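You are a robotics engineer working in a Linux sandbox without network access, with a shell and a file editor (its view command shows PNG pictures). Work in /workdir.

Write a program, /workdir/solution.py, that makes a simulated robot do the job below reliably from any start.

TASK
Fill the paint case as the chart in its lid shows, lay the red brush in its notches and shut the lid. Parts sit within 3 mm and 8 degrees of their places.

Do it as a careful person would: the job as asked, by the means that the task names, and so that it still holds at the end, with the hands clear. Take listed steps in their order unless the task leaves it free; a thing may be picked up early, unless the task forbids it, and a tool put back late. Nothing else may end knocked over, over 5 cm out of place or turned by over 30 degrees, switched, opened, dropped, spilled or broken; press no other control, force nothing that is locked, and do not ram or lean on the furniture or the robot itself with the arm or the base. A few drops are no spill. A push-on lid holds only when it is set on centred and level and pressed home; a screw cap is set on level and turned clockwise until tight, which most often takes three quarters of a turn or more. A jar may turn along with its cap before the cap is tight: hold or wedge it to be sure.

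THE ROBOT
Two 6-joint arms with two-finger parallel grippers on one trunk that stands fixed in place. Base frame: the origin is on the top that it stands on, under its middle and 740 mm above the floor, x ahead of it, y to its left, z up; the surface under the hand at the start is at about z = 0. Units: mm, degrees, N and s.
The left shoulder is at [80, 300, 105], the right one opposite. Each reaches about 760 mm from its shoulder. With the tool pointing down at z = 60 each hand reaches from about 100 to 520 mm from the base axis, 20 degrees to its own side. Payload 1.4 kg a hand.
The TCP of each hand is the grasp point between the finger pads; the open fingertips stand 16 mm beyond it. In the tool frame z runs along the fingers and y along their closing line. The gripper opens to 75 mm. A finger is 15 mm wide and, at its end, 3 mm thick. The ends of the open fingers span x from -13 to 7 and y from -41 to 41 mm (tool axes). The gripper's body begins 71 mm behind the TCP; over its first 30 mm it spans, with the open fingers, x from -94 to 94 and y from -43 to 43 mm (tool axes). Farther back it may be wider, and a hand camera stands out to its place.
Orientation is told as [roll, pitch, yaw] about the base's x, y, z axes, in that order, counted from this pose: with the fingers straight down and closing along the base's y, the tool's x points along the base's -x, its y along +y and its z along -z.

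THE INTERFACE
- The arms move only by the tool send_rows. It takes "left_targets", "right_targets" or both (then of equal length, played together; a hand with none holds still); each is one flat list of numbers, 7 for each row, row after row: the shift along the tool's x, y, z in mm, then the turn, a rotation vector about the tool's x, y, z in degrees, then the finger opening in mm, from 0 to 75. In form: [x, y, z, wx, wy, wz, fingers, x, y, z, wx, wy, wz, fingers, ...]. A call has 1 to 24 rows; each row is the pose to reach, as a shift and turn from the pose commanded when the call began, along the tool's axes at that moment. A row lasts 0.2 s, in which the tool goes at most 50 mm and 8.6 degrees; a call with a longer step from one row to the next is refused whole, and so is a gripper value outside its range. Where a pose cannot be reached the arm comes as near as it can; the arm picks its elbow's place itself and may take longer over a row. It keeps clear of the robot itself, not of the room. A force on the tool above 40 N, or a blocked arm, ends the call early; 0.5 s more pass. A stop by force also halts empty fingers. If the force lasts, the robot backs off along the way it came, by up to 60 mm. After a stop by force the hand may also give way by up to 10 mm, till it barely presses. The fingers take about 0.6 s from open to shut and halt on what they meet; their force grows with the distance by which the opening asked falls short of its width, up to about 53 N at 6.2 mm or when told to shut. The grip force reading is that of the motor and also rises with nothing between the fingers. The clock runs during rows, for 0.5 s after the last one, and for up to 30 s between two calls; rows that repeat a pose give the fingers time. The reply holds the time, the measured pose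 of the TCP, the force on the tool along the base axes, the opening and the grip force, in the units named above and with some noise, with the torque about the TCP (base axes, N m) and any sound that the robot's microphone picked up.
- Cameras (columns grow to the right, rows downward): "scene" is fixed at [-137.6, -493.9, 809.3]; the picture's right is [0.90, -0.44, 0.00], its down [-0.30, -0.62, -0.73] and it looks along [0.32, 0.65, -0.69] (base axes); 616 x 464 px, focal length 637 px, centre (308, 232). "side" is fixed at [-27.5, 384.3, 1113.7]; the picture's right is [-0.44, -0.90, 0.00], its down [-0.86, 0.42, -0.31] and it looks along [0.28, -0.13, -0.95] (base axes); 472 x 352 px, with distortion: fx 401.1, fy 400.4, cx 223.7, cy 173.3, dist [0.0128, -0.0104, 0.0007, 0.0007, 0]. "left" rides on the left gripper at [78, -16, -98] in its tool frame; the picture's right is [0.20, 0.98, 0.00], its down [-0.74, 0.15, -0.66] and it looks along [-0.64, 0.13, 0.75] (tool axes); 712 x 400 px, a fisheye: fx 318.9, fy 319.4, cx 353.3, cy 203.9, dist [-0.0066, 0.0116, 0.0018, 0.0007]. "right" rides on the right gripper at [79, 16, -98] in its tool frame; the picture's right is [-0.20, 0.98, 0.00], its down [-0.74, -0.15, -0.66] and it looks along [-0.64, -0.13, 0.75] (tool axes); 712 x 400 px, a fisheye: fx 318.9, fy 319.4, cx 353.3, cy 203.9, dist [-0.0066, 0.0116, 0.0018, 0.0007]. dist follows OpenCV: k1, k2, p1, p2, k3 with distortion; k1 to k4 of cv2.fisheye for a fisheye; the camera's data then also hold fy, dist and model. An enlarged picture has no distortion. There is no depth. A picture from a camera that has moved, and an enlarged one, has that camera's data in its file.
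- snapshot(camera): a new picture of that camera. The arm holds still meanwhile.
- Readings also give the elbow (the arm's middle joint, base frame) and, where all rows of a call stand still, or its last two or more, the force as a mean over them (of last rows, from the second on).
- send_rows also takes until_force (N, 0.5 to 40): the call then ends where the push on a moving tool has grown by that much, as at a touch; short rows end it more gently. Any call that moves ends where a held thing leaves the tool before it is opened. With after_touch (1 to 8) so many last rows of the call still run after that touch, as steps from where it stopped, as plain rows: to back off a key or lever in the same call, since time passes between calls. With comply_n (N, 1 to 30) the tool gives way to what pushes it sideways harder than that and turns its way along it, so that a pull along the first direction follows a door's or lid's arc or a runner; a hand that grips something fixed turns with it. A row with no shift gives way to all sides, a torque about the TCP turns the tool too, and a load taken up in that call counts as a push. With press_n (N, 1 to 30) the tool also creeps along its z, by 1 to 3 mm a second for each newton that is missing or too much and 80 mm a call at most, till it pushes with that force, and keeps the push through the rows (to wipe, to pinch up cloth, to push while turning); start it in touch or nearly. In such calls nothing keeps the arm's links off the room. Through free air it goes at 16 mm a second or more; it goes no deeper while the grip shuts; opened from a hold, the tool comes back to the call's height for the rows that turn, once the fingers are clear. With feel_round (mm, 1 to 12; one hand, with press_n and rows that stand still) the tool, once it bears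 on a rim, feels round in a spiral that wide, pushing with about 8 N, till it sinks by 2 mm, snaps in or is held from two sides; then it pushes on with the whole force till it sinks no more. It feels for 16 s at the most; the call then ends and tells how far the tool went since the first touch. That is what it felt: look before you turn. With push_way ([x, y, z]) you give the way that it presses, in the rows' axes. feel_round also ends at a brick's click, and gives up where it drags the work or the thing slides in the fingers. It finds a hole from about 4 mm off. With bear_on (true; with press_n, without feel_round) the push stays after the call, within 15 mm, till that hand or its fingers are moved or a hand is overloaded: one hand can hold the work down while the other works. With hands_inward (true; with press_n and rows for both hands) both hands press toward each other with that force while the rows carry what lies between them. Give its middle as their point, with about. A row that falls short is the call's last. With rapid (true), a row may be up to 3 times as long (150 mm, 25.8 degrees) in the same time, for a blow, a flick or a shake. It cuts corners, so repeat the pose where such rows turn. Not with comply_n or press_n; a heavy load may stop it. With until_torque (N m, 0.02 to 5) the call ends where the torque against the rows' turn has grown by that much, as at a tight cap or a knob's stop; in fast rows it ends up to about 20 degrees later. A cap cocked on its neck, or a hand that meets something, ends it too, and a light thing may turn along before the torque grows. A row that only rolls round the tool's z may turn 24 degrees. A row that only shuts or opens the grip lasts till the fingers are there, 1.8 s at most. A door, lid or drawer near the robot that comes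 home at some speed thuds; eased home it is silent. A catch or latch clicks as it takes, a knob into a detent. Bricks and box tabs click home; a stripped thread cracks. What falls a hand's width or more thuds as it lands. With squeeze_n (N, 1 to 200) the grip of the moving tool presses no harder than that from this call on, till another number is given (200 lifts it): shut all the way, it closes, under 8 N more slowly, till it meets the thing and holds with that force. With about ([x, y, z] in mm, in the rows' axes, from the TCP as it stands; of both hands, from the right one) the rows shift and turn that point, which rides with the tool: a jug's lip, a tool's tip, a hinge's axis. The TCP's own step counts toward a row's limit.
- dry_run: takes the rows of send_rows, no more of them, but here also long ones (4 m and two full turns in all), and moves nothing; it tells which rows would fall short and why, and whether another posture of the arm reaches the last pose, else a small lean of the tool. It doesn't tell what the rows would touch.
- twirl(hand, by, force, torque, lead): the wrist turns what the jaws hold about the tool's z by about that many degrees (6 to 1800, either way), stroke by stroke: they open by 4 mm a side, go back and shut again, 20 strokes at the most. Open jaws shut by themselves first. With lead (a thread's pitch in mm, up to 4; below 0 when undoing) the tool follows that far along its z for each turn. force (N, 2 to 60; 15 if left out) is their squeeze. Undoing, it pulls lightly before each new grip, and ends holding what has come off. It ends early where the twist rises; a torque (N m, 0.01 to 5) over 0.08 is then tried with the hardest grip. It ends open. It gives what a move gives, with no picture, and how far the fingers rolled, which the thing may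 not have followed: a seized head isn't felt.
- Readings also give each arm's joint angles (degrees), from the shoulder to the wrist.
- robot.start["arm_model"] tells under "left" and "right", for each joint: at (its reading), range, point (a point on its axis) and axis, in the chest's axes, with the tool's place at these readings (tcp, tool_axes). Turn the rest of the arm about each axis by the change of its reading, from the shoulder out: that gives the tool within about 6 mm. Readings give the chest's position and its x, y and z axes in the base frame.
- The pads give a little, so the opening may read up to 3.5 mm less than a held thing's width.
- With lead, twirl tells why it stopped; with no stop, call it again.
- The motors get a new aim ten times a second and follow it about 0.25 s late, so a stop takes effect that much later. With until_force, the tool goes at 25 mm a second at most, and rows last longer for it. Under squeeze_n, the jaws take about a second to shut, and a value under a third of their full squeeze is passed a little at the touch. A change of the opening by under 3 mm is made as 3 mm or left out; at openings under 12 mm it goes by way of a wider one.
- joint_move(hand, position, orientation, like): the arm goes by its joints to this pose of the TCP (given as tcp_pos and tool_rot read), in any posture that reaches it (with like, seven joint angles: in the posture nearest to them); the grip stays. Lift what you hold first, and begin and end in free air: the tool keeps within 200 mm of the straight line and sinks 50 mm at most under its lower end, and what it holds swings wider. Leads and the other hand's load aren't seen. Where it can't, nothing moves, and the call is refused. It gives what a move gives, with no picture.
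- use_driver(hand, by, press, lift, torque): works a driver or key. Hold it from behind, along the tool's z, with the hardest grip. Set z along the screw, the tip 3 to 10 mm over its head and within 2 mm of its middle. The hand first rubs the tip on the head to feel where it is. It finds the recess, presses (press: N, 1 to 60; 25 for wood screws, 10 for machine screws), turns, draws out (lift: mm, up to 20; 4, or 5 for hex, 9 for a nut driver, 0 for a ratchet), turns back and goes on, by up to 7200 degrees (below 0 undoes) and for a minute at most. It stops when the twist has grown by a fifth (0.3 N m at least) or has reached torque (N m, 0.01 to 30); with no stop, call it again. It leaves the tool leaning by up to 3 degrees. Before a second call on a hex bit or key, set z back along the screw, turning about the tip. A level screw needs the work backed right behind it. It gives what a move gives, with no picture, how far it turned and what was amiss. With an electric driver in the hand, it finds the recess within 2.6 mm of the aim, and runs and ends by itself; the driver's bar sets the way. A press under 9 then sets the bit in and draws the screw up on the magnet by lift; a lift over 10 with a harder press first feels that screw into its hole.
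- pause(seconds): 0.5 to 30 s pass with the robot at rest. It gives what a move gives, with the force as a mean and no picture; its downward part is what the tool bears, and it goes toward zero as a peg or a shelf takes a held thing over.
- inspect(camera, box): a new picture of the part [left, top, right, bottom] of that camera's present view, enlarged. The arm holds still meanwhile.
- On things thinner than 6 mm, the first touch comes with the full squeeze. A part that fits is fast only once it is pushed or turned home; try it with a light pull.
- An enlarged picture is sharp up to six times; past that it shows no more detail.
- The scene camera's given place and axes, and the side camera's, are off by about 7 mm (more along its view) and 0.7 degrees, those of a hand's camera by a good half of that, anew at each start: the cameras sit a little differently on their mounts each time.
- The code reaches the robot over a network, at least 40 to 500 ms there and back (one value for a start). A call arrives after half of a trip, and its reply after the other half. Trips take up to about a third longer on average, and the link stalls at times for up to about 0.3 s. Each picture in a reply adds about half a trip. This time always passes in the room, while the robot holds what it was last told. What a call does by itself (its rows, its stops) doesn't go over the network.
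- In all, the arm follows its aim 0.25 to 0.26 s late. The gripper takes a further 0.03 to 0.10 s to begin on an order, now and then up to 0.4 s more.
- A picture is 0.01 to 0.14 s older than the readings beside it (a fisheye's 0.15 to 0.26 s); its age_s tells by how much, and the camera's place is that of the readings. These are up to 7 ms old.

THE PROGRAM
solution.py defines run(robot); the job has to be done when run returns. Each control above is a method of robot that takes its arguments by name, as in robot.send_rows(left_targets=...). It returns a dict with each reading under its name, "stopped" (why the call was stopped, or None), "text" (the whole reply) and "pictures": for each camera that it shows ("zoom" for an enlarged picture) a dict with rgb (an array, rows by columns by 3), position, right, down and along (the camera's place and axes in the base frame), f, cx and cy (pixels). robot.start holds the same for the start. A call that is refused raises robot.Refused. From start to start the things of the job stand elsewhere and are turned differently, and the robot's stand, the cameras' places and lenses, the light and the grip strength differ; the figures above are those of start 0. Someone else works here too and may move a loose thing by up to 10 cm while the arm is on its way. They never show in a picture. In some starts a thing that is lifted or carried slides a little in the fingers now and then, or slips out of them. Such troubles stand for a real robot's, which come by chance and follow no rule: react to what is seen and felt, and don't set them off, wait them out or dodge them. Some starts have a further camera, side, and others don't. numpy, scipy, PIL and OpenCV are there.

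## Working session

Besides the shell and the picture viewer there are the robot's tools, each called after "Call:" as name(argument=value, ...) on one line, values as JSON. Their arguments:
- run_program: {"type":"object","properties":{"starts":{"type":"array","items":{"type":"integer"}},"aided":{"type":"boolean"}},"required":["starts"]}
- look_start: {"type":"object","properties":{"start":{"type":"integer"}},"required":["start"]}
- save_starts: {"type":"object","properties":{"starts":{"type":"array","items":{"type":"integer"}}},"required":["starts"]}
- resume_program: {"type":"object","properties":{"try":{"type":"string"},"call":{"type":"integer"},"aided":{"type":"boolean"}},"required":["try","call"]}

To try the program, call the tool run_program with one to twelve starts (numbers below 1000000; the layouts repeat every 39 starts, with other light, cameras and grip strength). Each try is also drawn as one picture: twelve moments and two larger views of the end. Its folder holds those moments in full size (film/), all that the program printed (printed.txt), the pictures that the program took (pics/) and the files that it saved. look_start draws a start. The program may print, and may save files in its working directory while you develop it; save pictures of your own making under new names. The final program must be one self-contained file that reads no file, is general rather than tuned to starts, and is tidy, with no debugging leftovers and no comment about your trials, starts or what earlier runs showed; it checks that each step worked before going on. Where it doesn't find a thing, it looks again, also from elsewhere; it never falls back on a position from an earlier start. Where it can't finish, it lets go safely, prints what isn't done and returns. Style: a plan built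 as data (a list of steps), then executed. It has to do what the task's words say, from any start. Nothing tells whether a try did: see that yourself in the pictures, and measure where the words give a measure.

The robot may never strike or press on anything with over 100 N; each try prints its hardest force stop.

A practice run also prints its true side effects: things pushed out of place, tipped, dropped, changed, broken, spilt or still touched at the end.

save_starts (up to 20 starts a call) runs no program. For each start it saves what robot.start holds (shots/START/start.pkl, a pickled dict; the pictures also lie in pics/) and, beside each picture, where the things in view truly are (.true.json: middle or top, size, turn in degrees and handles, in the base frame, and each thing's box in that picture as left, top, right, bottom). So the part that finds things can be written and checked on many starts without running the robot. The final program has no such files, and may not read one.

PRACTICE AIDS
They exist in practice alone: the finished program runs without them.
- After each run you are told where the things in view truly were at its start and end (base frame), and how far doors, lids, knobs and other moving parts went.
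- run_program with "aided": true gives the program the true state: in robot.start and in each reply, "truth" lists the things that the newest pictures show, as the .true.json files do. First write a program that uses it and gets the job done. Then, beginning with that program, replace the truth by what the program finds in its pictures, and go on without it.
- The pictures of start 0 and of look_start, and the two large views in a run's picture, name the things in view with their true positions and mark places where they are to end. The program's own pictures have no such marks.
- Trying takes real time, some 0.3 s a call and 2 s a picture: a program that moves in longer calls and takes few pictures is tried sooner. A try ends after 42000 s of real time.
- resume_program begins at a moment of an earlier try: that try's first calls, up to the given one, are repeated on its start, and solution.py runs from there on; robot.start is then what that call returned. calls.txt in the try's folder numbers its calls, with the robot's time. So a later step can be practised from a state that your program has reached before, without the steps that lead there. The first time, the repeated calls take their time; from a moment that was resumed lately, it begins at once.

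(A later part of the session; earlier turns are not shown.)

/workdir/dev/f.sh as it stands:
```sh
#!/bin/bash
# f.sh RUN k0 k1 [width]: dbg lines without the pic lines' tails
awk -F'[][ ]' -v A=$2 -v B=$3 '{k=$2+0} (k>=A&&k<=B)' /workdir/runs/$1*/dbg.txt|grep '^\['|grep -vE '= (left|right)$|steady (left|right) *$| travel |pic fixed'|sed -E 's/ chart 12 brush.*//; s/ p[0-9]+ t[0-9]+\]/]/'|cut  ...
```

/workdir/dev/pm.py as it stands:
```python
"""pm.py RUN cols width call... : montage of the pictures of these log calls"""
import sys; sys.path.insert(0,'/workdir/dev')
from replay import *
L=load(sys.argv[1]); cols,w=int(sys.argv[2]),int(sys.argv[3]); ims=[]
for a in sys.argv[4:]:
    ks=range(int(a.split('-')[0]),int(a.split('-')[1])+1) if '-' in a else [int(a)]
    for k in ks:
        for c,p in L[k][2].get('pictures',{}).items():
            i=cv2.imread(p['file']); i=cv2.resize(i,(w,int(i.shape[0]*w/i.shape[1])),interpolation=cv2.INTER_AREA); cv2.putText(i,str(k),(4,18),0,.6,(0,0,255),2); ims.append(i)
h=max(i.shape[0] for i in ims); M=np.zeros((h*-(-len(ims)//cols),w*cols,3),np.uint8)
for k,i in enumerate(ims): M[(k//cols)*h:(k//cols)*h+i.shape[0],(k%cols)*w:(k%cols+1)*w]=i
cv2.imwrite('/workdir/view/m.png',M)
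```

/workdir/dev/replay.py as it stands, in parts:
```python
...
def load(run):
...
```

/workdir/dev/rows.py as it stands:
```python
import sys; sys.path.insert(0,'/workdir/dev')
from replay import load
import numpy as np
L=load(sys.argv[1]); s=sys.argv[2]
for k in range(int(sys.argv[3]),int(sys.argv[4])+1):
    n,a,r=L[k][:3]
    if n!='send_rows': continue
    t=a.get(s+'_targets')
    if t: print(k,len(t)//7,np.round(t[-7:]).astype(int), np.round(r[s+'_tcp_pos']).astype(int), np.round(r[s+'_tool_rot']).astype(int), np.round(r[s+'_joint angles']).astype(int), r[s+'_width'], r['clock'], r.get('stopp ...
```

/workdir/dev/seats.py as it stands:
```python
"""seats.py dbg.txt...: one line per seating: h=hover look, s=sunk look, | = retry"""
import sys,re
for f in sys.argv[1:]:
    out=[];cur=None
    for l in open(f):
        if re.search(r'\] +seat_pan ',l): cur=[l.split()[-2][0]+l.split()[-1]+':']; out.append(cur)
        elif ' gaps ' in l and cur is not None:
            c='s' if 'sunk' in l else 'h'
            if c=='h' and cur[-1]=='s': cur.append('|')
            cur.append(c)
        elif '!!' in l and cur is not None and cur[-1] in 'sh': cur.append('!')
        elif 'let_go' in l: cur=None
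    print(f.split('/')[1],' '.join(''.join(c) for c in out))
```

Call:
run_program(starts=[41,53,56,57,62,102], aided=true)

```text
start 41: the program ran to its end; ended at 1301 s after 582 calls; force stops 0; side effects: none; picture: runs/032_start41/film.png
truly, at the start (base frame, mm): paint case middle [242.0, 110.0, 9.0], turned -126.0 degrees; paint pan middle [-110.0, -28.0, 8.0], turned -140.0 degrees; paint pan middle [166.0, -50.0, 8.0], turned 24.0 degrees; paint pan middle [501.0, 393.0, 8.0], turned 77.0 degrees; paint pan middle [15.0, -98.0, 8.0], turned 43.0 degrees; paint pan middle [478.0, 454.0, 8.0], turned -42.0 degrees; paint pan middle [439.0, 100.0, 8.0], turned 79.0 degrees; paint pan middle [295.0, 330.0, 8.0], turned 22.0 degrees; paint pan middle [106.0, -24.0, 8.0], turned -20.0 degrees; paint pan middle [21.0, 89.0, 8.0], turned -78.0 degrees; paint pan middle [232.0, -270.0, 8.0], turned 102.0 degrees; paint pan middle [532.0, 340.0, 8.0], turned 176.0 degrees; paint pan middle [354.0, 431.0, 8.0], turned 83.0 degrees; watercolour brush middle [194.0, -160.0, 18.0], turned -132.0 degrees; brush rest middle [194.0, -160.0, 10.0], turned -132.0 degrees; paint case lid middle [342.0, 38.0, 84.0], turned to 112.0 degrees (shut 0.0, open 112.0)
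truly, at the end (base frame, mm): paint case middle [242.0, 110.0, 9.0], turned -126.0 degrees; paint pan middle [326.0, 158.0, 14.0], turned -126.0 degrees; paint pan middle [305.0, 130.0, 14.0], turned -126.0 degrees; paint pan middle [285.0, 101.0, 14.0], turned 54.0 degrees; paint pan middle [265.0, 73.0, 14.0], turned 55.0 degrees; paint pan middle [244.0, 44.0, 14.0], turned -125.0 degrees; paint pan middle [223.0, 16.0, 14.0], turned 55.0 degrees; paint pan middle [280.0, 191.0, 14.0], turned 54.0 degrees; paint pan middle [260.0, 162.0, 14.0], turned -126.0 degrees; paint pan middle [239.0, 134.0, 14.0], turned -126.0 degrees; paint pan middle [219.0, 105.0, 14.0], turned -125.0 degrees; paint pan middle [199.0, 77.0, 14.0], turned -126.0 degrees; paint pan middle [178.0, 49.0, 14.0], turned -126.0 degrees; watercolour brush middle [194.0, 146.0, 15.0], turned -126.0 degrees; brush rest middle [194.0, -160.0, 10.0], turned -132.0 degrees; paint case lid middle [240.0, 112.0, 25.0], turned to -0.0 degrees (shut 0.0, open 112.0)
truly, parts that move: paint case lid turns from 0 (shut) to 112 (open) degrees: 112 at the start, -0 to 112 on the way, -0 at the end
fill well 3 of the front row: the case was not where it had been
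fill well 3 of the front row: the case was not where it had been
fill well 5 of the front row: the case was not where it had been
fill well 5 of the front row: the case was not where it had been
lay the brush in its notches: the brush does not lie right in its notches
The case is filled, the brush laid in and the lid shut.
calls 583 pics 221 clock 1300.9 real 1411 robot 1117

start 53: the program ran to its end; ended at 1517 s after 887 calls; force stops 0; side effects: none; picture: runs/032_start53/film.png
truly, at the start (base frame, mm): paint case middle [294.0, -176.0, 9.0], turned -90.0 degrees; paint pan middle [314.0, -479.0, 8.0], turned -28.0 degrees; paint pan middle [202.0, 53.0, 8.0], turned -112.0 degrees; paint pan middle [229.0, -536.0, 8.0], turned -82.0 degrees; paint pan middle [315.0, 36.0, 8.0], turned -111.0 degrees; paint pan middle [162.0, -82.0, 8.0], turned -146.0 degrees; paint pan middle [378.0, 41.0, 8.0], turned -44.0 degrees; paint pan middle [143.0, -361.0, 8.0], turned -108.0 degrees; paint pan middle [100.0, -164.0, 8.0], turned -56.0 degrees; paint pan middle [323.0, -326.0, 8.0], turned -90.0 degrees; paint pan middle [115.0, 99.0, 8.0], turned -139.0 degrees; paint pan middle [253.0, 163.0, 8.0], turned -71.0 degrees; watercolour brush middle [385.0, -415.0, 18.0], turned -90.0 degrees; paint case lid middle [417.0, -177.0, 84.0], turned to 112.0 degrees (shut 0.0, open 112.0); brush rest middle [385.0, -415.0, 10.0], turned -90.0 degrees; leaflet middle [558.0, 131.0, 133.0], turned -91.0 degrees
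truly, at the end (base frame, mm): paint case middle [318.0, -157.0, 9.0], turned -74.0 degrees; paint pan middle [332.0, -62.0, 14.0], turned 106.0 degrees; paint pan middle [341.0, -96.0, 14.0], turned 106.0 degrees; paint pan middle [352.0, -129.0, 14.0], turned -73.0 degrees; paint pan middle [362.0, -163.0, 14.0], turned -73.0 degrees; paint pan middle [371.0, -196.0, 14.0], turned -73.0 degrees; paint pan middle [381.0, -230.0, 14.0], turned 106.0 degrees; paint pan middle [278.0, -78.0, 14.0], turned -73.0 degrees; paint pan middle [288.0, -112.0, 14.0], turned -74.0 degrees; paint pan middle [298.0, -145.0, 14.0], turned 107.0 degrees; paint pan middle [308.0, -179.0, 14.0], turned 107.0 degrees; paint pan middle [318.0, -212.0, 14.0], turned 107.0 degrees; paint pan middle [328.0, -246.0, 14.0], turned 106.0 degrees; watercolour brush middle [262.0, -175.0, 15.0], turned -74.0 degrees; brush rest middle [385.0, -415.0, 10.0], turned -90.0 degrees; paint case lid middle [316.0, -158.0, 25.0], turned to -0.0 degrees (shut 0.0, open 112.0)
truly, parts that move: paint case lid turns from 0 (shut) to 112 (open) degrees: 112 at the start, -0 to 112 on the way, -0 at the end
fetch out pans from behind the lid: the lid is not between the fingers
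fill well 1 of the back row: the pan was not where it had been
fill well 2 of the back row: the lid is not between the fingers
fill well 2 of the back row: it is not found, or no hand can take it
fill well 2 of the back row: it is not found, or no hand can take it
fill well 2 of the back row: it is not found, or no hand can take it
fill well 3 of the back row: the pan was not where it had been
fill well 6 of the front row: the pan cannot be put in as it is held
The case is filled, the brush laid in and the lid shut.
calls 888 pics 376 clock 1517.5 real 1738 robot 1282

start 56: the program ran to its end; ended at 1271 s after 776 calls; force stops 1, the hardest at 46 N; side effects: none; picture: runs/032_start56/film.png
truly, at the start (base frame, mm): paint case middle [521.0, -66.0, 9.0], turned -179.0 degrees; paint pan middle [306.0, -413.0, 8.0], turned 115.0 degrees; paint pan middle [165.0, -267.0, 8.0], turned -139.0 degrees; paint pan middle [136.0, -12.0, 8.0], turned 12.0 degrees; paint pan middle [159.0, -433.0, 8.0], turned -1.0 degrees; paint pan middle [346.0, 163.0, 8.0], turned -51.0 degrees; paint pan middle [149.0, 75.0, 8.0], turned -55.0 degrees; paint pan middle [325.0, 278.0, 8.0], turned 50.0 degrees; paint pan middle [245.0, 95.0, 8.0], turned -19.0 degrees; paint pan middle [485.0, -286.0, 8.0], turned -68.0 degrees; paint pan middle [314.0, -50.0, 8.0], turned 6.0 degrees; paint pan middle [448.0, 118.0, 8.0], turned 142.0 degrees; paint pan middle [279.0, 189.0, 8.0], turned -172.0 degrees; watercolour brush middle [386.0, -255.0, 18.0], turned -66.0 degrees; brush rest middle [386.0, -255.0, 10.0], turned -66.0 degrees; paint case lid middle [523.0, -190.0, 84.0], turned to 112.0 degrees (shut 0.0, open 112.0)
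truly, at the end (base frame, mm): paint case middle [505.0, -62.0, 9.0], turned -176.0 degrees; paint pan middle [595.0, -96.0, 14.0], turned -176.0 degrees; paint pan middle [560.0, -98.0, 14.0], turned 4.0 degrees; paint pan middle [525.0, -101.0, 14.0], turned 4.0 degrees; paint pan middle [489.0, -103.0, 14.0], turned 4.0 degrees; paint pan middle [455.0, -105.0, 14.0], turned 4.0 degrees; paint pan middle [420.0, -107.0, 14.0], turned -176.0 degrees; paint pan middle [591.0, -40.0, 14.0], turned -177.0 degrees; paint pan middle [556.0, -42.0, 14.0], turned 4.0 degrees; paint pan middle [521.0, -45.0, 14.0], turned -176.0 degrees; paint pan middle [487.0, -47.0, 14.0], turned 4.0 degrees; paint pan middle [451.0, -49.0, 14.0], turned 3.0 degrees; paint pan middle [416.0, -52.0, 14.0], turned -176.0 degrees; watercolour brush middle [500.0, -3.0, 15.0], turned -177.0 degrees; brush rest middle [383.0, -256.0, 10.0], turned -66.0 degrees; leaflet middle [613.0, 335.0, 133.0], turned -90.0 degrees
truly, parts that move: paint case lid turns from 0 (shut) to 112 (open) degrees: 112 at the start, -0 to 112 on the way, -0 at the end
fill well 3 of the back row: the pan was not where it had been
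fill well 1 of the front row: the case was not where it had been
fill well 1 of the front row: the case was not where it had been
fill well 1 of the front row: stopped in row 2 (right hand): the force on the tool passed its limit at 46 N (the readings are from after the stop); the commanded pose is now the measured one
fill well 1 of the front row: the pan was not where it had been
fill well 1 of the front row: the pan was not where it had been
fill well 1 of the front row: the pan was not where it had been
fill well 1 of the front row: the pan was not where it had been
fill well 1 of the front row: the case was not where it had been
fill well 5 of the front row: the case was not where it had been
fill well 5 of the front row: the case was not where it had been
fill well 6 of the front row: the case was not where it had been
fill well 6 of the front row: the pan cannot be put in as it is held
The case is filled, the brush laid in and the lid shut.
calls 777 pics 300 clock 1270.9 real 1508 robot 1147

start 57: the program ran to its end; ended at 903 s after 512 calls; force stops 0; side effects: none; picture: runs/032_start57/film.png
truly, at the start (base frame, mm): paint case middle [339.0, 89.0, 9.0], turned -87.0 degrees; paint pan middle [475.0, -271.0, 8.0], turned 82.0 degrees; paint pan middle [636.0, -51.0, 8.0], turned 173.0 degrees; paint pan middle [366.0, 404.0, 8.0], turned -170.0 degrees; paint pan middle [70.0, -146.0, 8.0], turned -175.0 degrees; paint pan middle [105.0, 66.0, 8.0], turned 163.0 degrees; paint pan middle [261.0, 383.0, 8.0], turned -7.0 degrees; paint pan middle [215.0, 304.0, 8.0], turned -165.0 degrees; paint pan middle [178.0, 42.0, 8.0], turned 45.0 degrees; paint pan middle [139.0, -38.0, 8.0], turned 72.0 degrees; paint pan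 middle [178.0, -98.0, 8.0], turned -141.0 degrees; paint pan middle [355.0, 250.0, 8.0], turned 5.0 degrees; paint pan middle [188.0, 421.0, 8.0], turned 67.0 degrees; watercolour brush middle [353.0, -159.0, 18.0], turned -71.0 degrees; leaflet middle [556.0, 386.0, 133.0], turned -94.0 degrees; brush rest middle [353.0, -159.0, 10.0], turned -71.0 degrees
truly, at the end (base frame, mm): paint case middle [339.0, 89.0, 9.0], turned -87.0 degrees; paint pan middle [375.0, 179.0, 14.0], turned 92.0 degrees; paint pan middle [377.0, 144.0, 14.0], turned 93.0 degrees; paint pan middle [378.0, 109.0, 14.0], turned 93.0 degrees; paint pan middle [379.0, 73.0, 14.0], turned -88.0 degrees; paint pan middle [381.0, 39.0, 14.0], turned -86.0 degrees; paint pan middle [383.0, 4.0, 14.0], turned -87.0 degrees; paint pan middle [319.0, 176.0, 14.0], turned 93.0 degrees; paint pan middle [321.0, 141.0, 14.0], turned 93.0 degrees; paint pan middle [322.0, 106.0, 14.0], turned 93.0 degrees; paint pan middle [323.0, 71.0, 14.0], turned -87.0 degrees; paint pan middle [325.0, 36.0, 14.0], turned -87.0 degrees; paint pan middle [327.0, 1.0, 14.0], turned -87.0 degrees; watercolour brush middle [279.0, 87.0, 15.0], turned -87.0 degrees; brush rest middle [353.0, -159.0, 10.0], turned -71.0 degrees; leaflet middle [556.0, 386.0, 133.0], turned -94.0 degrees
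truly, parts that move: paint case lid turns from 0 (shut) to 112 (open) degrees: 112 at the start, -0 to 112 on the way, -0 at the end
fetch out pans from behind the lid: the pan was not where it had been
fetch out pans from behind the lid: the lid cannot be held aside
fetch out pans from behind the lid: the lid cannot be held aside
fetch out pans from behind the lid: the lid cannot be held aside
fill well 5 of the back row: the pan was not where it had been
lay the brush in its notches: the brush does not lie right in its notches
The case is filled, the brush laid in and the lid shut.
calls 513 pics 196 clock 902.8 real 1082 robot 800

start 62: the program ran to its end; ended at 1203 s after 572 calls; force stops 0; side effects: none; picture: runs/032_start62/film.png
truly, at the start (base frame, mm): paint case middle [283.0, -49.0, 9.0], turned 179.0 degrees; paint pan middle [560.0, -129.0, 8.0], turned 14.0 degrees; paint pan middle [300.0, -223.0, 8.0], turned 104.0 degrees; paint pan middle [336.0, 123.0, 8.0], turned -91.0 degrees; paint pan middle [271.0, -428.0, 8.0], turned -96.0 degrees; paint pan middle [454.0, 25.0, 8.0], turned 121.0 degrees; paint pan middle [345.0, 292.0, 8.0], turned -161.0 degrees; paint pan middle [328.0, 186.0, 8.0], turned -26.0 degrees; paint pan middle [275.0, -319.0, 8.0], turned 10.0 degrees; paint pan middle [552.0, -68.0, 8.0], turned -124.0 degrees; paint pan middle [180.0, 326.0, 8.0], turned -140.0 degrees; paint pan middle [222.0, 153.0, 8.0], turned 104.0 degrees; watercolour brush middle [401.0, -249.0, 18.0], turned -93.0 degrees; brush rest middle [401.0, -249.0, 10.0], turned -93.0 degrees; paint case lid middle [280.0, -173.0, 84.0], turned to 112.0 degrees (shut 0.0, open 112.0); leaflet middle [587.0, 315.0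, 133.0], turned -90.0 degrees
truly, at the end (base frame, mm): paint case middle [282.0, -49.0, 9.0], turned 179.0 degrees; paint pan middle [369.0, -92.0, 14.0], turned -1.0 degrees; paint pan middle [334.0, -91.0, 14.0], turned 178.0 degrees; paint pan middle [299.0, -90.0, 14.0], turned -1.0 degrees; paint pan middle [264.0, -89.0, 14.0], turned -1.0 degrees; paint pan middle [229.0, -88.0, 14.0], turned 179.0 degrees; paint pan middle [194.0, -87.0, 14.0], turned 179.0 degrees; paint pan middle [370.0, -36.0, 14.0], turned -2.0 degrees; paint pan middle [336.0, -35.0, 14.0], turned 179.0 degrees; paint pan middle [300.0, -34.0, 14.0], turned -2.0 degrees; paint pan middle [265.0, -33.0, 14.0], turned 178.0 degrees; paint pan middle [230.0, -32.0, 14.0], turned -1.0 degrees; paint pan middle [195.0, -31.0, 14.0], turned -1.0 degrees; watercolour brush middle [284.0, 10.0, 15.0], turned 179.0 degrees; brush rest middle [401.0, -249.0, 10.0], turned -93.0 degrees; paint case lid middle [283.0, -47.0, 25.0], turned to -0.0 degrees (shut 0.0, open 112.0)
truly, parts that move: paint case lid turns from 0 (shut) to 112 (open) degrees: 112 at the start, -0 to 112 on the way, -0 at the end
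fill well 1 of the back row: the pan was not where it had been
fill well 5 of the back row: the pan does not sit in its well
fill well 4 of the front row: the pan does not sit in its well
lay the brush in its notches: the brush does not lie right in its notches
lay the brush in its notches: the brush was not where it had been
The case is filled, the brush laid in and the lid shut.
calls 573 pics 218 clock 1202.9 real 1345 robot 1028

start 102: the program ran to its end; ended at 1486 s after 680 calls; force stops 0; side effects: none; picture: runs/032_start102/film.png
truly, at the start (base frame, mm): paint case middle [394.0, 153.0, 9.0], turned 161.0 degrees; paint pan middle [330.0, -125.0, 8.0], turned 86.0 degrees; paint pan middle [174.0, 24.0, 8.0], turned 82.0 degrees; paint pan middle [281.0, 594.0, 8.0], turned 93.0 degrees; paint pan middle [161.0, -124.0, 8.0], turned -152.0 degrees; paint pan middle [360.0, 576.0, 8.0], turned -155.0 degrees; paint pan middle [323.0, 307.0, 8.0], turned 3.0 degrees; paint pan middle [106.0, 492.0, 8.0], turned -11.0 degrees; paint pan middle [212.0, 95.0, 8.0], turned -126.0 degrees; paint pan middle [140.0, -47.0, 8.0], turned 124.0 degrees; paint pan middle [279.0, -68.0, 8.0], turned 104.0 degrees; paint pan middle [133.0, 388.0, 8.0], turned 27.0 degrees; paint pan middle [262.0, 382.0, 8.0], turned -139.0 degrees; watercolour brush middle [510.0, -63.0, 18.0], turned -58.0 degrees; paint case lid middle [353.0, 36.0, 84.0], turned to 112.0 degrees (shut 0.0, open 112.0); brush rest middle [510.0, -63.0, 10.0], turned -58.0 degrees
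truly, at the end (base frame, mm): paint case middle [395.0, 154.0, 9.0], turned 161.0 degrees; paint pan middle [465.0, 87.0, 14.0], turned 161.0 degrees; paint pan middle [432.0, 99.0, 14.0], turned 160.0 degrees; paint pan middle [398.0, 111.0, 14.0], turned -19.0 degrees; paint pan middle [366.0, 122.0, 14.0], turned -19.0 degrees; paint pan middle [333.0, 134.0, 14.0], turned 161.0 degrees; paint pan middle [299.0, 145.0, 14.0], turned -20.0 degrees; paint pan middle [484.0, 140.0, 14.0], turned -19.0 degrees; paint pan middle [450.0, 152.0, 14.0], turned -19.0 degrees; paint pan middle [418.0, 163.0, 14.0], turned 161.0 degrees; paint pan middle [384.0, 175.0, 14.0], turned -20.0 degrees; paint pan middle [351.0, 186.0, 14.0], turned 161.0 degrees; paint pan middle [318.0, 198.0, 14.0], turned 161.0 degrees; watercolour brush middle [414.0, 210.0, 15.0], turned 162.0 degrees; paint case lid middle [396.0, 156.0, 25.0], turned to -0.0 degrees (shut 0.0, open 112.0); leaflet middle [601.0, 510.0, 133.0], turned -87.0 degrees
truly, parts that move: paint case lid turns from 0 (shut) to 112 (open) degrees: 112 at the start, -0 to 112 on the way, -0 at the end
fill well 2 of the front row: the pan cannot be put in as it is held
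fill well 5 of the front row: stopped in row 7 (left hand): the held thing left the tool; the commanded pose is now the measured one
fill well 5 of the front row: the pan did not go into its well
lay the brush in its notches: stopped in row 5 (left hand): the held thing left the tool; the commanded pose is now the measured one
The case is filled, the brush laid in and the lid shut.
calls 681 pics 255 clock 1486.0 real 1585 robot 1274
```

```bash
cd /workdir; ls runs/032_start53; python dev/seats.py runs/032_*/dbg.txt; for s in 53 56; do echo == $s; grep -E '!!|SOUND|STOP|lid width|take_lid' runs/032_start$s/dbg.txt | sed -E 's/ p[0-9]+ t[0-9]+\]/]/' | cut -c1-130; done; cat > dev/mv.py <<'E'
"""mv.py RUN: calls at which the true case/rest pose changed"""
import sys; sys.path.insert(0,'/workdir/dev')
from replay import load
import numpy as np
L=load(sys.argv[1]); last={}
for k,(n,a,r) in enumerate(L):
    for t in r.get('truth',[]) if r.get('pictures') else []:
        if t['name'] in('paint case','brush rest','leaflet'):
            v=np.r_[t['centre'][:2],t['yaw']]
            if t['name'] in last and np.abs(v-last[t['name']][1]).max()>1.5: print(t['name'],last[t['name']],'->',k,v)
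            last[t['name']]=(k,v)
E
python dev/mv.py 32_53; python dev/mv.py 32_56
```

```text
calls.txt
dbg.txt
film
film.png
log.pkl
pics
printed.txt
solution.py
032_start102 l0:hhhsss l1:hhss l2:hhhsss l3:hhhssss l4:hhss l5:hhhss l6:hhhsss l7:hh! l7:hhhss l8:hhss l9:hhss l10:hhhsss|hhsss|hhhsss|hhhsss! l10:hhhss l11:hhhssssss
032_start41 r0:hhsss l1:hhss l2:hhhsss r3:hhhssss l4:hhss l5:hhhss l6:hhss l7:hhhssss l8:hh! l8:hh! l8:hhss r9:hhsss l10:hhhs! l10:hhh! l10:hhhss l11:hhhsss
032_start53 r0:hhhsss r1:hhsss l2:hhhss r3:hhhss l4:hhhsssss|hhssssss r5:hhsss l6:hhhsss r7:hhhsssss l8:hhhss|hhhss|hhhss r9:hhhsssss|hhss r10:hhhss r11:h! r11:hhhssss
032_start56 r0:hhhss|hhhss r1:hhss r2:hhhsss r1:hhhhss r3:hhhsss l4:hhhhssss r5:hhsss r6: r6: r6: r6:hhhss|hhhss|hhhsss|hhhss l7:hhhhsss r8:hhhss r9:hhhss l10:h! l10:hh! r10:hhhsss r9:hhhss r11:hhsss|hhhhs! r11: r11:hhhsssss
032_start57 r0:hhhss l1:hhhhss l2:hhsss r3:hhhsss r4:hhhss l5:hhhss l6:hhss l7:hhhss l8:hhss l9:hhhss l10:hhhhsss l11:hhhsss
032_start62 r0:hhhss r1:hhhsss l2:hhhss r3:hhhss l4:hhhss l5:hhhss l6:hhhss r7:hhhsss r8:hhhss r9:hhhss l10:hhhss|hhss l11:hhhsss
== 53
[43]  take_lid Fork(left -104 -1   30.0)
[43]    !! Blocked no clear way for the right arm
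[55]   lid width 0.8
[55]   !! Setback the lid is not between the fingers
[58]  take_lid Fork(right 104 1   30.0)
[69]   lid width 23.9
[101]   !! Moved the pan was not where it had been
[160]   take_lid Fork(left -104 -1   30.0)
[171]    lid width 0.0
[171]    !! Setback the lid is not between the fingers
[203]   take_lid Fork(left -104 -1   30.0)
[213]    lid width 44.9
[256]   take_lid Fork(left -104 -1   30.0)
[266]    lid width 37.1
[310]   take_lid Fork(left -104 -1   30.0)
[321]    lid width 37.2
[364]   take_lid Fork(left -104 1   55.0)
[374]    lid width 19.6
[438]   !! Moved the pan was not where it had been
[803]   !! Awkward the pan cannot be put in as it is held
[867]   take_lid Fork(right 104 1   -4.0)
[877]    lid width 23.9
[882]     SOUND heard: thud
== 56
[127]    !! Moved the pan was not where it had been
[320]   !! Moved the case was not where it had been
[322]   !! Moved the case was not where it had been
[330]   STOP send_rows stopped in row 2 (right hand): the force on the tool passed its limit at 46 N (the readings are from after 
[330]   !! Setback stopped in row 2 (right hand): the force on the tool passed its limit at 46 N (the readings are from after the 
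[344]   !! Moved the pan was not where it had been
[350]   !! Moved the pan was not where it had been
[356]   !! Moved the pan was not where it had been
[362]   !! Moved the pan was not where it had been
[376]    !! Moved the case was not where it had been
[557]   !! Moved the case was not where it had been
[566]   !! Moved the case was not where it had been
[669]   !! Moved the case was not where it had been
[671]   !! Awkward the pan cannot be put in as it is held
[755]   take_lid Fork(left 104 -1   -4.0)
[766]    lid width 27.6
[771]     SOUND heard: thud
paint case (315, array([ 295., -176.,  -91.])) -> 327 [ 326. -155.  -73.]
paint case (327, array([ 326., -155.,  -73.])) -> 335 [ 319. -157.  -74.]
leaflet (31, array([ 309., -280.,  -90.])) -> 39 [613. 335. -90.]
leaflet (39, array([613., 335., -90.])) -> 84 [ 309. -280.  -90.]
leaflet (99, array([ 309., -280.,  -90.])) -> 102 [613. 335. -90.]
leaflet (102, array([613., 335., -90.])) -> 104 [ 309. -280.  -90.]
leaflet (104, array([ 309., -280.,  -90.])) -> 127 [613. 335. -90.]
leaflet (131, array([613., 335., -90.])) -> 138 [ 309. -280.  -90.]
leaflet (147, array([ 309., -280.,  -90.])) -> 200 [613. 335. -90.]
leaflet (200, array([613., 335., -90.])) -> 202 [ 309. -280.  -90.]
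leaflet (202, array([ 309., -280.,  -90.])) -> 230 [613. 335. -90.]
leaflet (230, array([613., 335., -90.])) -> 232 [309. 220. -90.]
leaflet (232, array([309., 220., -90.])) -> 263 [613. 335. -90.]
leaflet (263, array([613., 335., -90.])) -> 263 [309. 220. -90.]
leaflet (265, array([309., 220., -90.])) -> 265 [613. 335. -90.]
leaflet (292, array([613., 335., -90.])) -> 292 [309. 220. -90.]
leaflet (306, array([309., 220., -90.])) -> 309 [613. 335. -90.]
leaflet (309, array([613., 335., -90.])) -> 309 [309. 220. -90.]
leaflet (311, array([309., 220., -90.])) -> 311 [613. 335. -90.]
paint case (324, array([ 521.,  -67., -179.])) -> 326 [ 505.  -61. -176.]
leaflet (311, array([613., 335., -90.])) -> 438 [309. 220. -90.]
leaflet (441, array([309., 220., -90.])) -> 450 [613. 335. -90.]
leaflet (468, array([613., 335., -90.])) -> 471 [ 309. -280.  -90.]
leaflet (490, array([ 309., -280.,  -90.])) -> 544 [613. 335. -90.]
leaflet (546, array([613., 335., -90.])) -> 634 [309. 220. -90.]
leaflet (634, array([309., 220., -90.])) -> 634 [613. 335. -90.]
leaflet (634, array([613., 335., -90.])) -> 636 [309. 220. -90.]
leaflet (636, array([309., 220., -90.])) -> 636 [613. 335. -90.]
brush rest (717, array([ 386., -255.,  -66.])) -> 723 [ 383. -256.  -66.]
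leaflet (636, array([613., 335., -90.])) -> 723 [ 309. -280.  -90.]
```

```bash
cd /workdir; f(){ awk -F'[][ ]' -v A=$2 -v B=$3 '{k=$2+0} (k>=A&&k<=B)' runs/$1/dbg.txt | grep -vE 'steady|pic fixed|= (left|right)$|gaps|colour|pic (left|right)|look_where|is_in_after| view *$' | sed -E 's/ chart 12 brush.*//; s/ p[0-9]+ t[0-9]+\]/]/' | cut -c1-120; }; f 032_start53 55 100; echo ...; f 032_start53 200 260; echo ...;  f 032_start53 305 345; python dev/rows.py 32_53 left 310 335
```

```text
[55]   lid width 0.8
[55]   !! Setback the lid is not between the fingers
[55]  leave_lid_open Fork(left -104 -1   30.0)
[55]   turn_lid Fork(left -104 -1   30.0) 112.0 
[58] attempt fetch out pans from behind the lid
[58]  best_hold [pan(433 -166 0 y-90 t0)] = Fork(right 104 1   30.0) (6s cpu)
[58]  take_lid Fork(right 104 1   30.0)
[58]   travel left (247 267 205 y170 t25) 
[59]   travel right (429 -286 187 y90 t15) 75.0 True
[66]   turn_lid Fork(right 104 1   30.0) 95.0 
[69]   lid width 23.9
[69]   turn_lid Fork(right 104 1   30.0) 30.0 
[75]  travel left (247 267 205 y170 t25) 
[76]  leave_lid_open Fork(right 104 1   30.0)
[76]   turn_lid Fork(right 104 1   30.0) 112.0 
[83] attempt fill well 1 of the back row
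[83]  look_again
[83]   scan_fixed
[99]  pick pan(310 -450 0 y153 t0) Move(23.8 right w36 (1 -0 23 y-0 t0) ->(339 -95 6 y-91 t0))
[99]   travel right (310 -450 83 y153 t0) 52.0 
...
[203]  clear_behind_lid
[203]   best_hold [pan(412 -196 0 y-91 t0)] = Fork(left -104 -1   30.0) (8s cpu)
[203]   take_lid Fork(left -104 -1   30.0)
[203]    travel left (416 -65 153 y-125 t59) 75.0 True
[210]    turn_lid Fork(left -104 -1   30.0) 95.0 
[213]    lid width 44.9
[213]    turn_lid Fork(left -104 -1   30.0) 30.0 
[219]   travel right (225 -395 130 y150 t10) 
[220]   leave_lid_open Fork(left -104 -1   30.0)
[220]    turn_lid Fork(left -104 -1   30.0) 112.0 
[227] attempt fill well 2 of the back row
[227]  look_again
[227]   scan_fixed
[256]  clear_behind_lid
[256]   best_hold [pan(412 -164 0 y-91 t0)] = Fork(left -104 -1   30.0) (5s cpu)
[256]   take_lid Fork(left -104 -1   30.0)
[256]    travel left (417 -65 153 y-125 t59) 75.0 True
...
[310]  clear_behind_lid
[310]   best_hold [pan(412 -164 0 y-91 t0)] = Fork(left -104 -1   30.0) (7s cpu)
[310]   take_lid Fork(left -104 -1   30.0)
[310]    travel left (416 -64 153 y-125 t59) 75.0 True
[318]    turn_lid Fork(left -104 -1   30.0) 95.0 
[321]    lid width 37.2
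[321]    turn_lid Fork(left -104 -1   30.0) 30.0 
[327]   travel right (225 -395 130 y150 t10) 
[328]   leave_lid_open Fork(left -104 -1   30.0)
[328]    turn_lid Fork(left -104 -1   30.0) 112.0 
[335] attempt fill well 2 of the back row
[335]  look_again
[335]   scan_fixed
311 24 [ 135  -92 -136  -40    4 -154   75] [257 -59 201] [-22  -7 -23] [52 27  0 56 80 74 30] 74.1 543.9 None
312 8 [-62  28  20  18  -5 -44  75] [324 -68 178] [-39  12  17] [39 18  0 85 48 61 68] 74.1 546.1 None
314 8 [-88 -10  19  26 -12 -36  75] [408 -63 154] [-53  30  52] [ 36  12   0 116  -5  70 114] 74.1 549.5 None
316 3 [-8 -1  5  0  0  0 75] [417 -61 148] [-53  30  53] [ 35  13   0 116  -5  70 114] 74.1 551.5 None
317 4 [-11   1  11   0   0   0  75] [428 -60 134] [-52  30  54] [ 34  16   0 115  -7  70 113] 74.1 552.9 None
318 4 [-10  -1  11   0   0   0  75] [434 -65 127] [-53  31  52] [ 33  19   0 114  -9  68 113] 74.2 554.2 None
319 9 [ 23  12 -27   2   3   3  72] [408 -59 144] [-58  30  49] [ 35  13   0 122 -15  69 112] 70.2 556.6 None
320 2 [0 0 0 0 0 0 0] [414 -60 156] [-62  30  48] [ 34  12   0 122 -18  69 113] 37.2 562.4 None
321 2 [ 0  0  0  0  0  0 72] [409 -59 147] [-59  30  49] [ 35  12   0 122 -15  70 113] 72.2 563.5 None
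322 9 [ 35  27 -27   2   3   3  47] [354 -60 151] [-62  29  44] [ 39   5   0 132 -21  71 113] 48.2 565.9 None
323 9 [ 27  33 -20   3   3   3  36] [310 -58 145] [-67  27  39] [ 43   0   0 143 -31  72 113] 37.2 568.3 None
324 9 [17 50 -8  2  3  4 30] [265 -59 117] [-71  25  34] [ 49   3   0 154 -49  75 112] 30.2 570.7 None
325 5 [ 1 23  0  1  1  1 28] [252 -59  98] [-73  24  32] [ 50   8   0 157 -60  76 111] 26.2 572.3 None
329 8 [-12 -45   5  -2  -3  -3  33] [286 -59 131] [-70  26  36] [ 46   1   0 149 -42  74 112] 32.2 580.9 None
330 9 [-23 -44  12  -2  -3  -3  40] [331 -60 157] [-66  28  41] [ 42   1   0 137 -26  72 112] 41.2 583.7 None
331 9 [-35 -27  25  -3  -3  -3  59] [382 -61 153] [-61  29  46] [ 37   8   0 127 -18  70 112] 58.2 586.1 None
332 8 [-36 -12  29  -3  -3  -3  75] [423 -64 136] [-57  30  50] [ 34  16   0 118 -13  68 112] 75.0 588.3 None
333 4 [-16  -3  12  -1  -1  -1  75] [440 -60 123] [-55  30  52] [ 32  20   0 115 -12  68 112] 74.9 589.7 None
334 6 [ 35  -4 -30   0   0   0  75] [412 -61 153] [-54  30  52] [ 35  12   0 117  -6  70 114] 75.0 591.5 None
```

```bash
cd /workdir; dev/f.sh 032_start56 305 380 150 | grep -vE 'colour|look_where|is_in_after'; python dev/rows.py 32_56 right 316 332; python dev/pm.py 32_56 3 426 317-334
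```

```text
[306]    pic left case ('0.72', (19, 2)) pans 6 as 6
[306]  pick pan(159 111 0 y88 t0) Move(18.2 right w36 (-8 0 23 y180 t40) ->(616 -29 6 y3 t0))
[309]   pic right case None pans 6 as 6
[311]   close [-4.8  1.3  2.1  0.3 -0.9 -0.1] [ 1.7  0.   0.3 -3.2 -0.2  1.5]
[313]   down [-0.6  0.5 -0.4 -0.   0.1 -0.1]
[315]  seat_pan right 6
[317]    pic right case ('0.84', (19, 1)) pans 6 as 6
[319]   pic right case ('0.66', (21, 0)) pans 6 as 6
[320]   !! Moved the case was not where it had been
[320] attempt fill well 1 of the front row
[320]  seat_pan right 6
[322]   pic right case ('0.86', (28, 1)) pans 6 as 6
[322]   !! Moved the case was not where it had been
[324]   pic right case ('0.68', (22, 1)) pans 6 as 6
[324] attempt fill well 1 of the front row
[324]  set_down right
[326]     load 0.25/123 slipped 0.70/79 [  2.9   0.   -0.9  -2.9 -14.2  -0.5]
[330]   STOP send_rows stopped in row 2 (right hand): the force on the tool passed its limit at 46 N (the readings are from after the stop); the comma
[330]   !! Setback stopped in row 2 (right hand): the force on the tool passed its limit at 46 N (the readings are from after the stop); the commanded
[332]   pic right case None pans 5 as 5
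[332] attempt fill well 1 of the front row
[332]  set_down right
[334]     load 0.76/128 slipped 0.98/65 [-2.7 -0.4  0.2 -0.2 -1.  -0.3]
[338]   let_go right 51.3 
[341]   pic right case None pans 4 as 4
[341]  pick pan(308 43 0 y-154 t0) Move(11.1 right w36 (8 -0 23 y-0 t40) ->(620 -30 6 y-178 t0))
[343]   pic right case None pans 5 as 5
[344]   !! Moved the pan was not where it had been
[344]   view 230 0.9
[346]    pic right case None pans 4 as 4
[347]   fallen? 1.04 (312 49 12 y29 t3) (310 55 0 y29 t0)
[347] attempt fill well 1 of the front row
[347]  pick pan(310 55 0 y29 t0) Move(11.1 right w36 (-8 0 23 y180 t40) ->(620 -30 6 y2 t0))
[349]   pic right case None pans 5 as 5
[350]   !! Moved the pan was not where it had been
[350]   view 230 0.9
[352]    pic right case None pans 4 as 4
[353]   fallen? 1.00 (331 -29 3 y-172 t7) None
[353]   fallen? 0.99 (331 -29 2 y-172 t5) None
[353]   fallen? 0.97 (331 -27 2 y-172 t6) None
[353]   fallen? 0.93 (309 53 4 y29 t10) (309 54 0 y29 t0)
[353] attempt fill well 1 of the front row
[353]  pick pan(309 54 0 y29 t0) Move(11.1 right w36 (-8 0 23 y180 t40) ->(620 -30 6 y2 t0))
[355]   pic right case None pans 5 as 5
[356]   !! Moved the pan was not where it had been
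[356]   view 230 0.9
[358]    pic right case None pans 4 as 4
[359]   fallen? 1.01 (314 47 8 y29 t4) (315 51 0 y29 t0)
[359] attempt fill well 1 of the front row
[359]  pick pan(315 51 0 y29 t0) Move(11.1 right w36 (-8 0 23 y180 t40) ->(620 -30 6 y2 t0))
[361]   pic right case None pans 5 as 5
[362]   !! Moved the pan was not where it had been
[362]   view 230 0.9
[364]    pic right case ('0.86', (22, 1)) pans 4 as 4
[365]   fallen? 1.10 (308 38 1 y28 t2) (308 38 0 y28 t0)
[365] attempt fill well 1 of the front row
[365]  pick pan(308 38 0 y28 t0) Move(10.9 right w36 (-8 0 23 y180 t40) ->(620 -30 6 y2 t0))
[367]   pic right case ('0.76', (21, 2)) pans 6 as 5
[370]   close [ 0.  -0.8 -0.3  0.3 -0.4  0.1] [ 1.7 -0.2  0.5 -3.9  0.1  1.2]
[372]   down [ 1.1 -0.8 -0.5  0.3  0.1  0.3]
[374]  seat_pan right 6
[376]    pic right case ('0.88', (16, 1)) pans 6 as 5
[376]    !! Moved the case was not where it had been
[378]   pic right case ('0.86', (16, 1)) pans 6 as 5
[378] attempt fill well 1 of the front row
[378]  seat_pan right 6
[380]   pic right case ('0.92', (18, 2)) pans 6 as 5
316 20 [  49 -355  -40   43    2   53    0] [525  18  56] [ -2 -37  21] [ 37  44   0  63  36 101  13] 35.0 513.2 None
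318 7 [-40 -93  35  11   1  13   0] [604 -54  54] [ -3 -37   5] [ 28  60   0  35  51 106  18] 35.0 516.0 None
321 2 [13 -5  3  2  3  0  0] [596 -58  45] [ -4 -34   5] [ 28  62   0  33  54 107  19] 35.0 520.3 None
323 3 [-10  -1 -17   0   0   0   0] [592 -60  60] [ -5 -33   5] [ 28  64   0  24  62 107  19] 35.0 522.5 None
325 14 [ 213   41 -121   -3    0   -8    0] [365 -23  48] [ -6 -38  12] [ 50  16   0 109  26 117  32] 35.6 528.3 None
327 11 [ 17   4  26   2 -15  -3   0] [354 -26  16] [-14 -50  21] [ 55  15   0 125   3 127  27] 35.6 531.7 None
328 4 [6 1 5 0 0 0 0] [358 -24  14] [-14 -51  21] [ 55  15   0 125   0 128  27] 35.6 533.0 None
329 4 [6 1 5 0 0 0 0] [358 -25  10] [-13 -51  21] [ 55  16   0 126   0 128  27] 35.6 534.6 None
330 4 [6 1 5 0 0 0 0] [359 -23  15] [-13 -51  21] [ 55  15   0 126   0 128  27] 35.6 535.5 stopped in row 2 (right hand): the force on the tool passed its limit at 46 N (the readings are from after the stop); the commanded pose is now the measured one
331 5 [-28  -5 -21   0   0   0   0] [358 -24  42] [-14 -50  22] [ 55  12   0 122   8 128  27] 35.6 537.1 None
```

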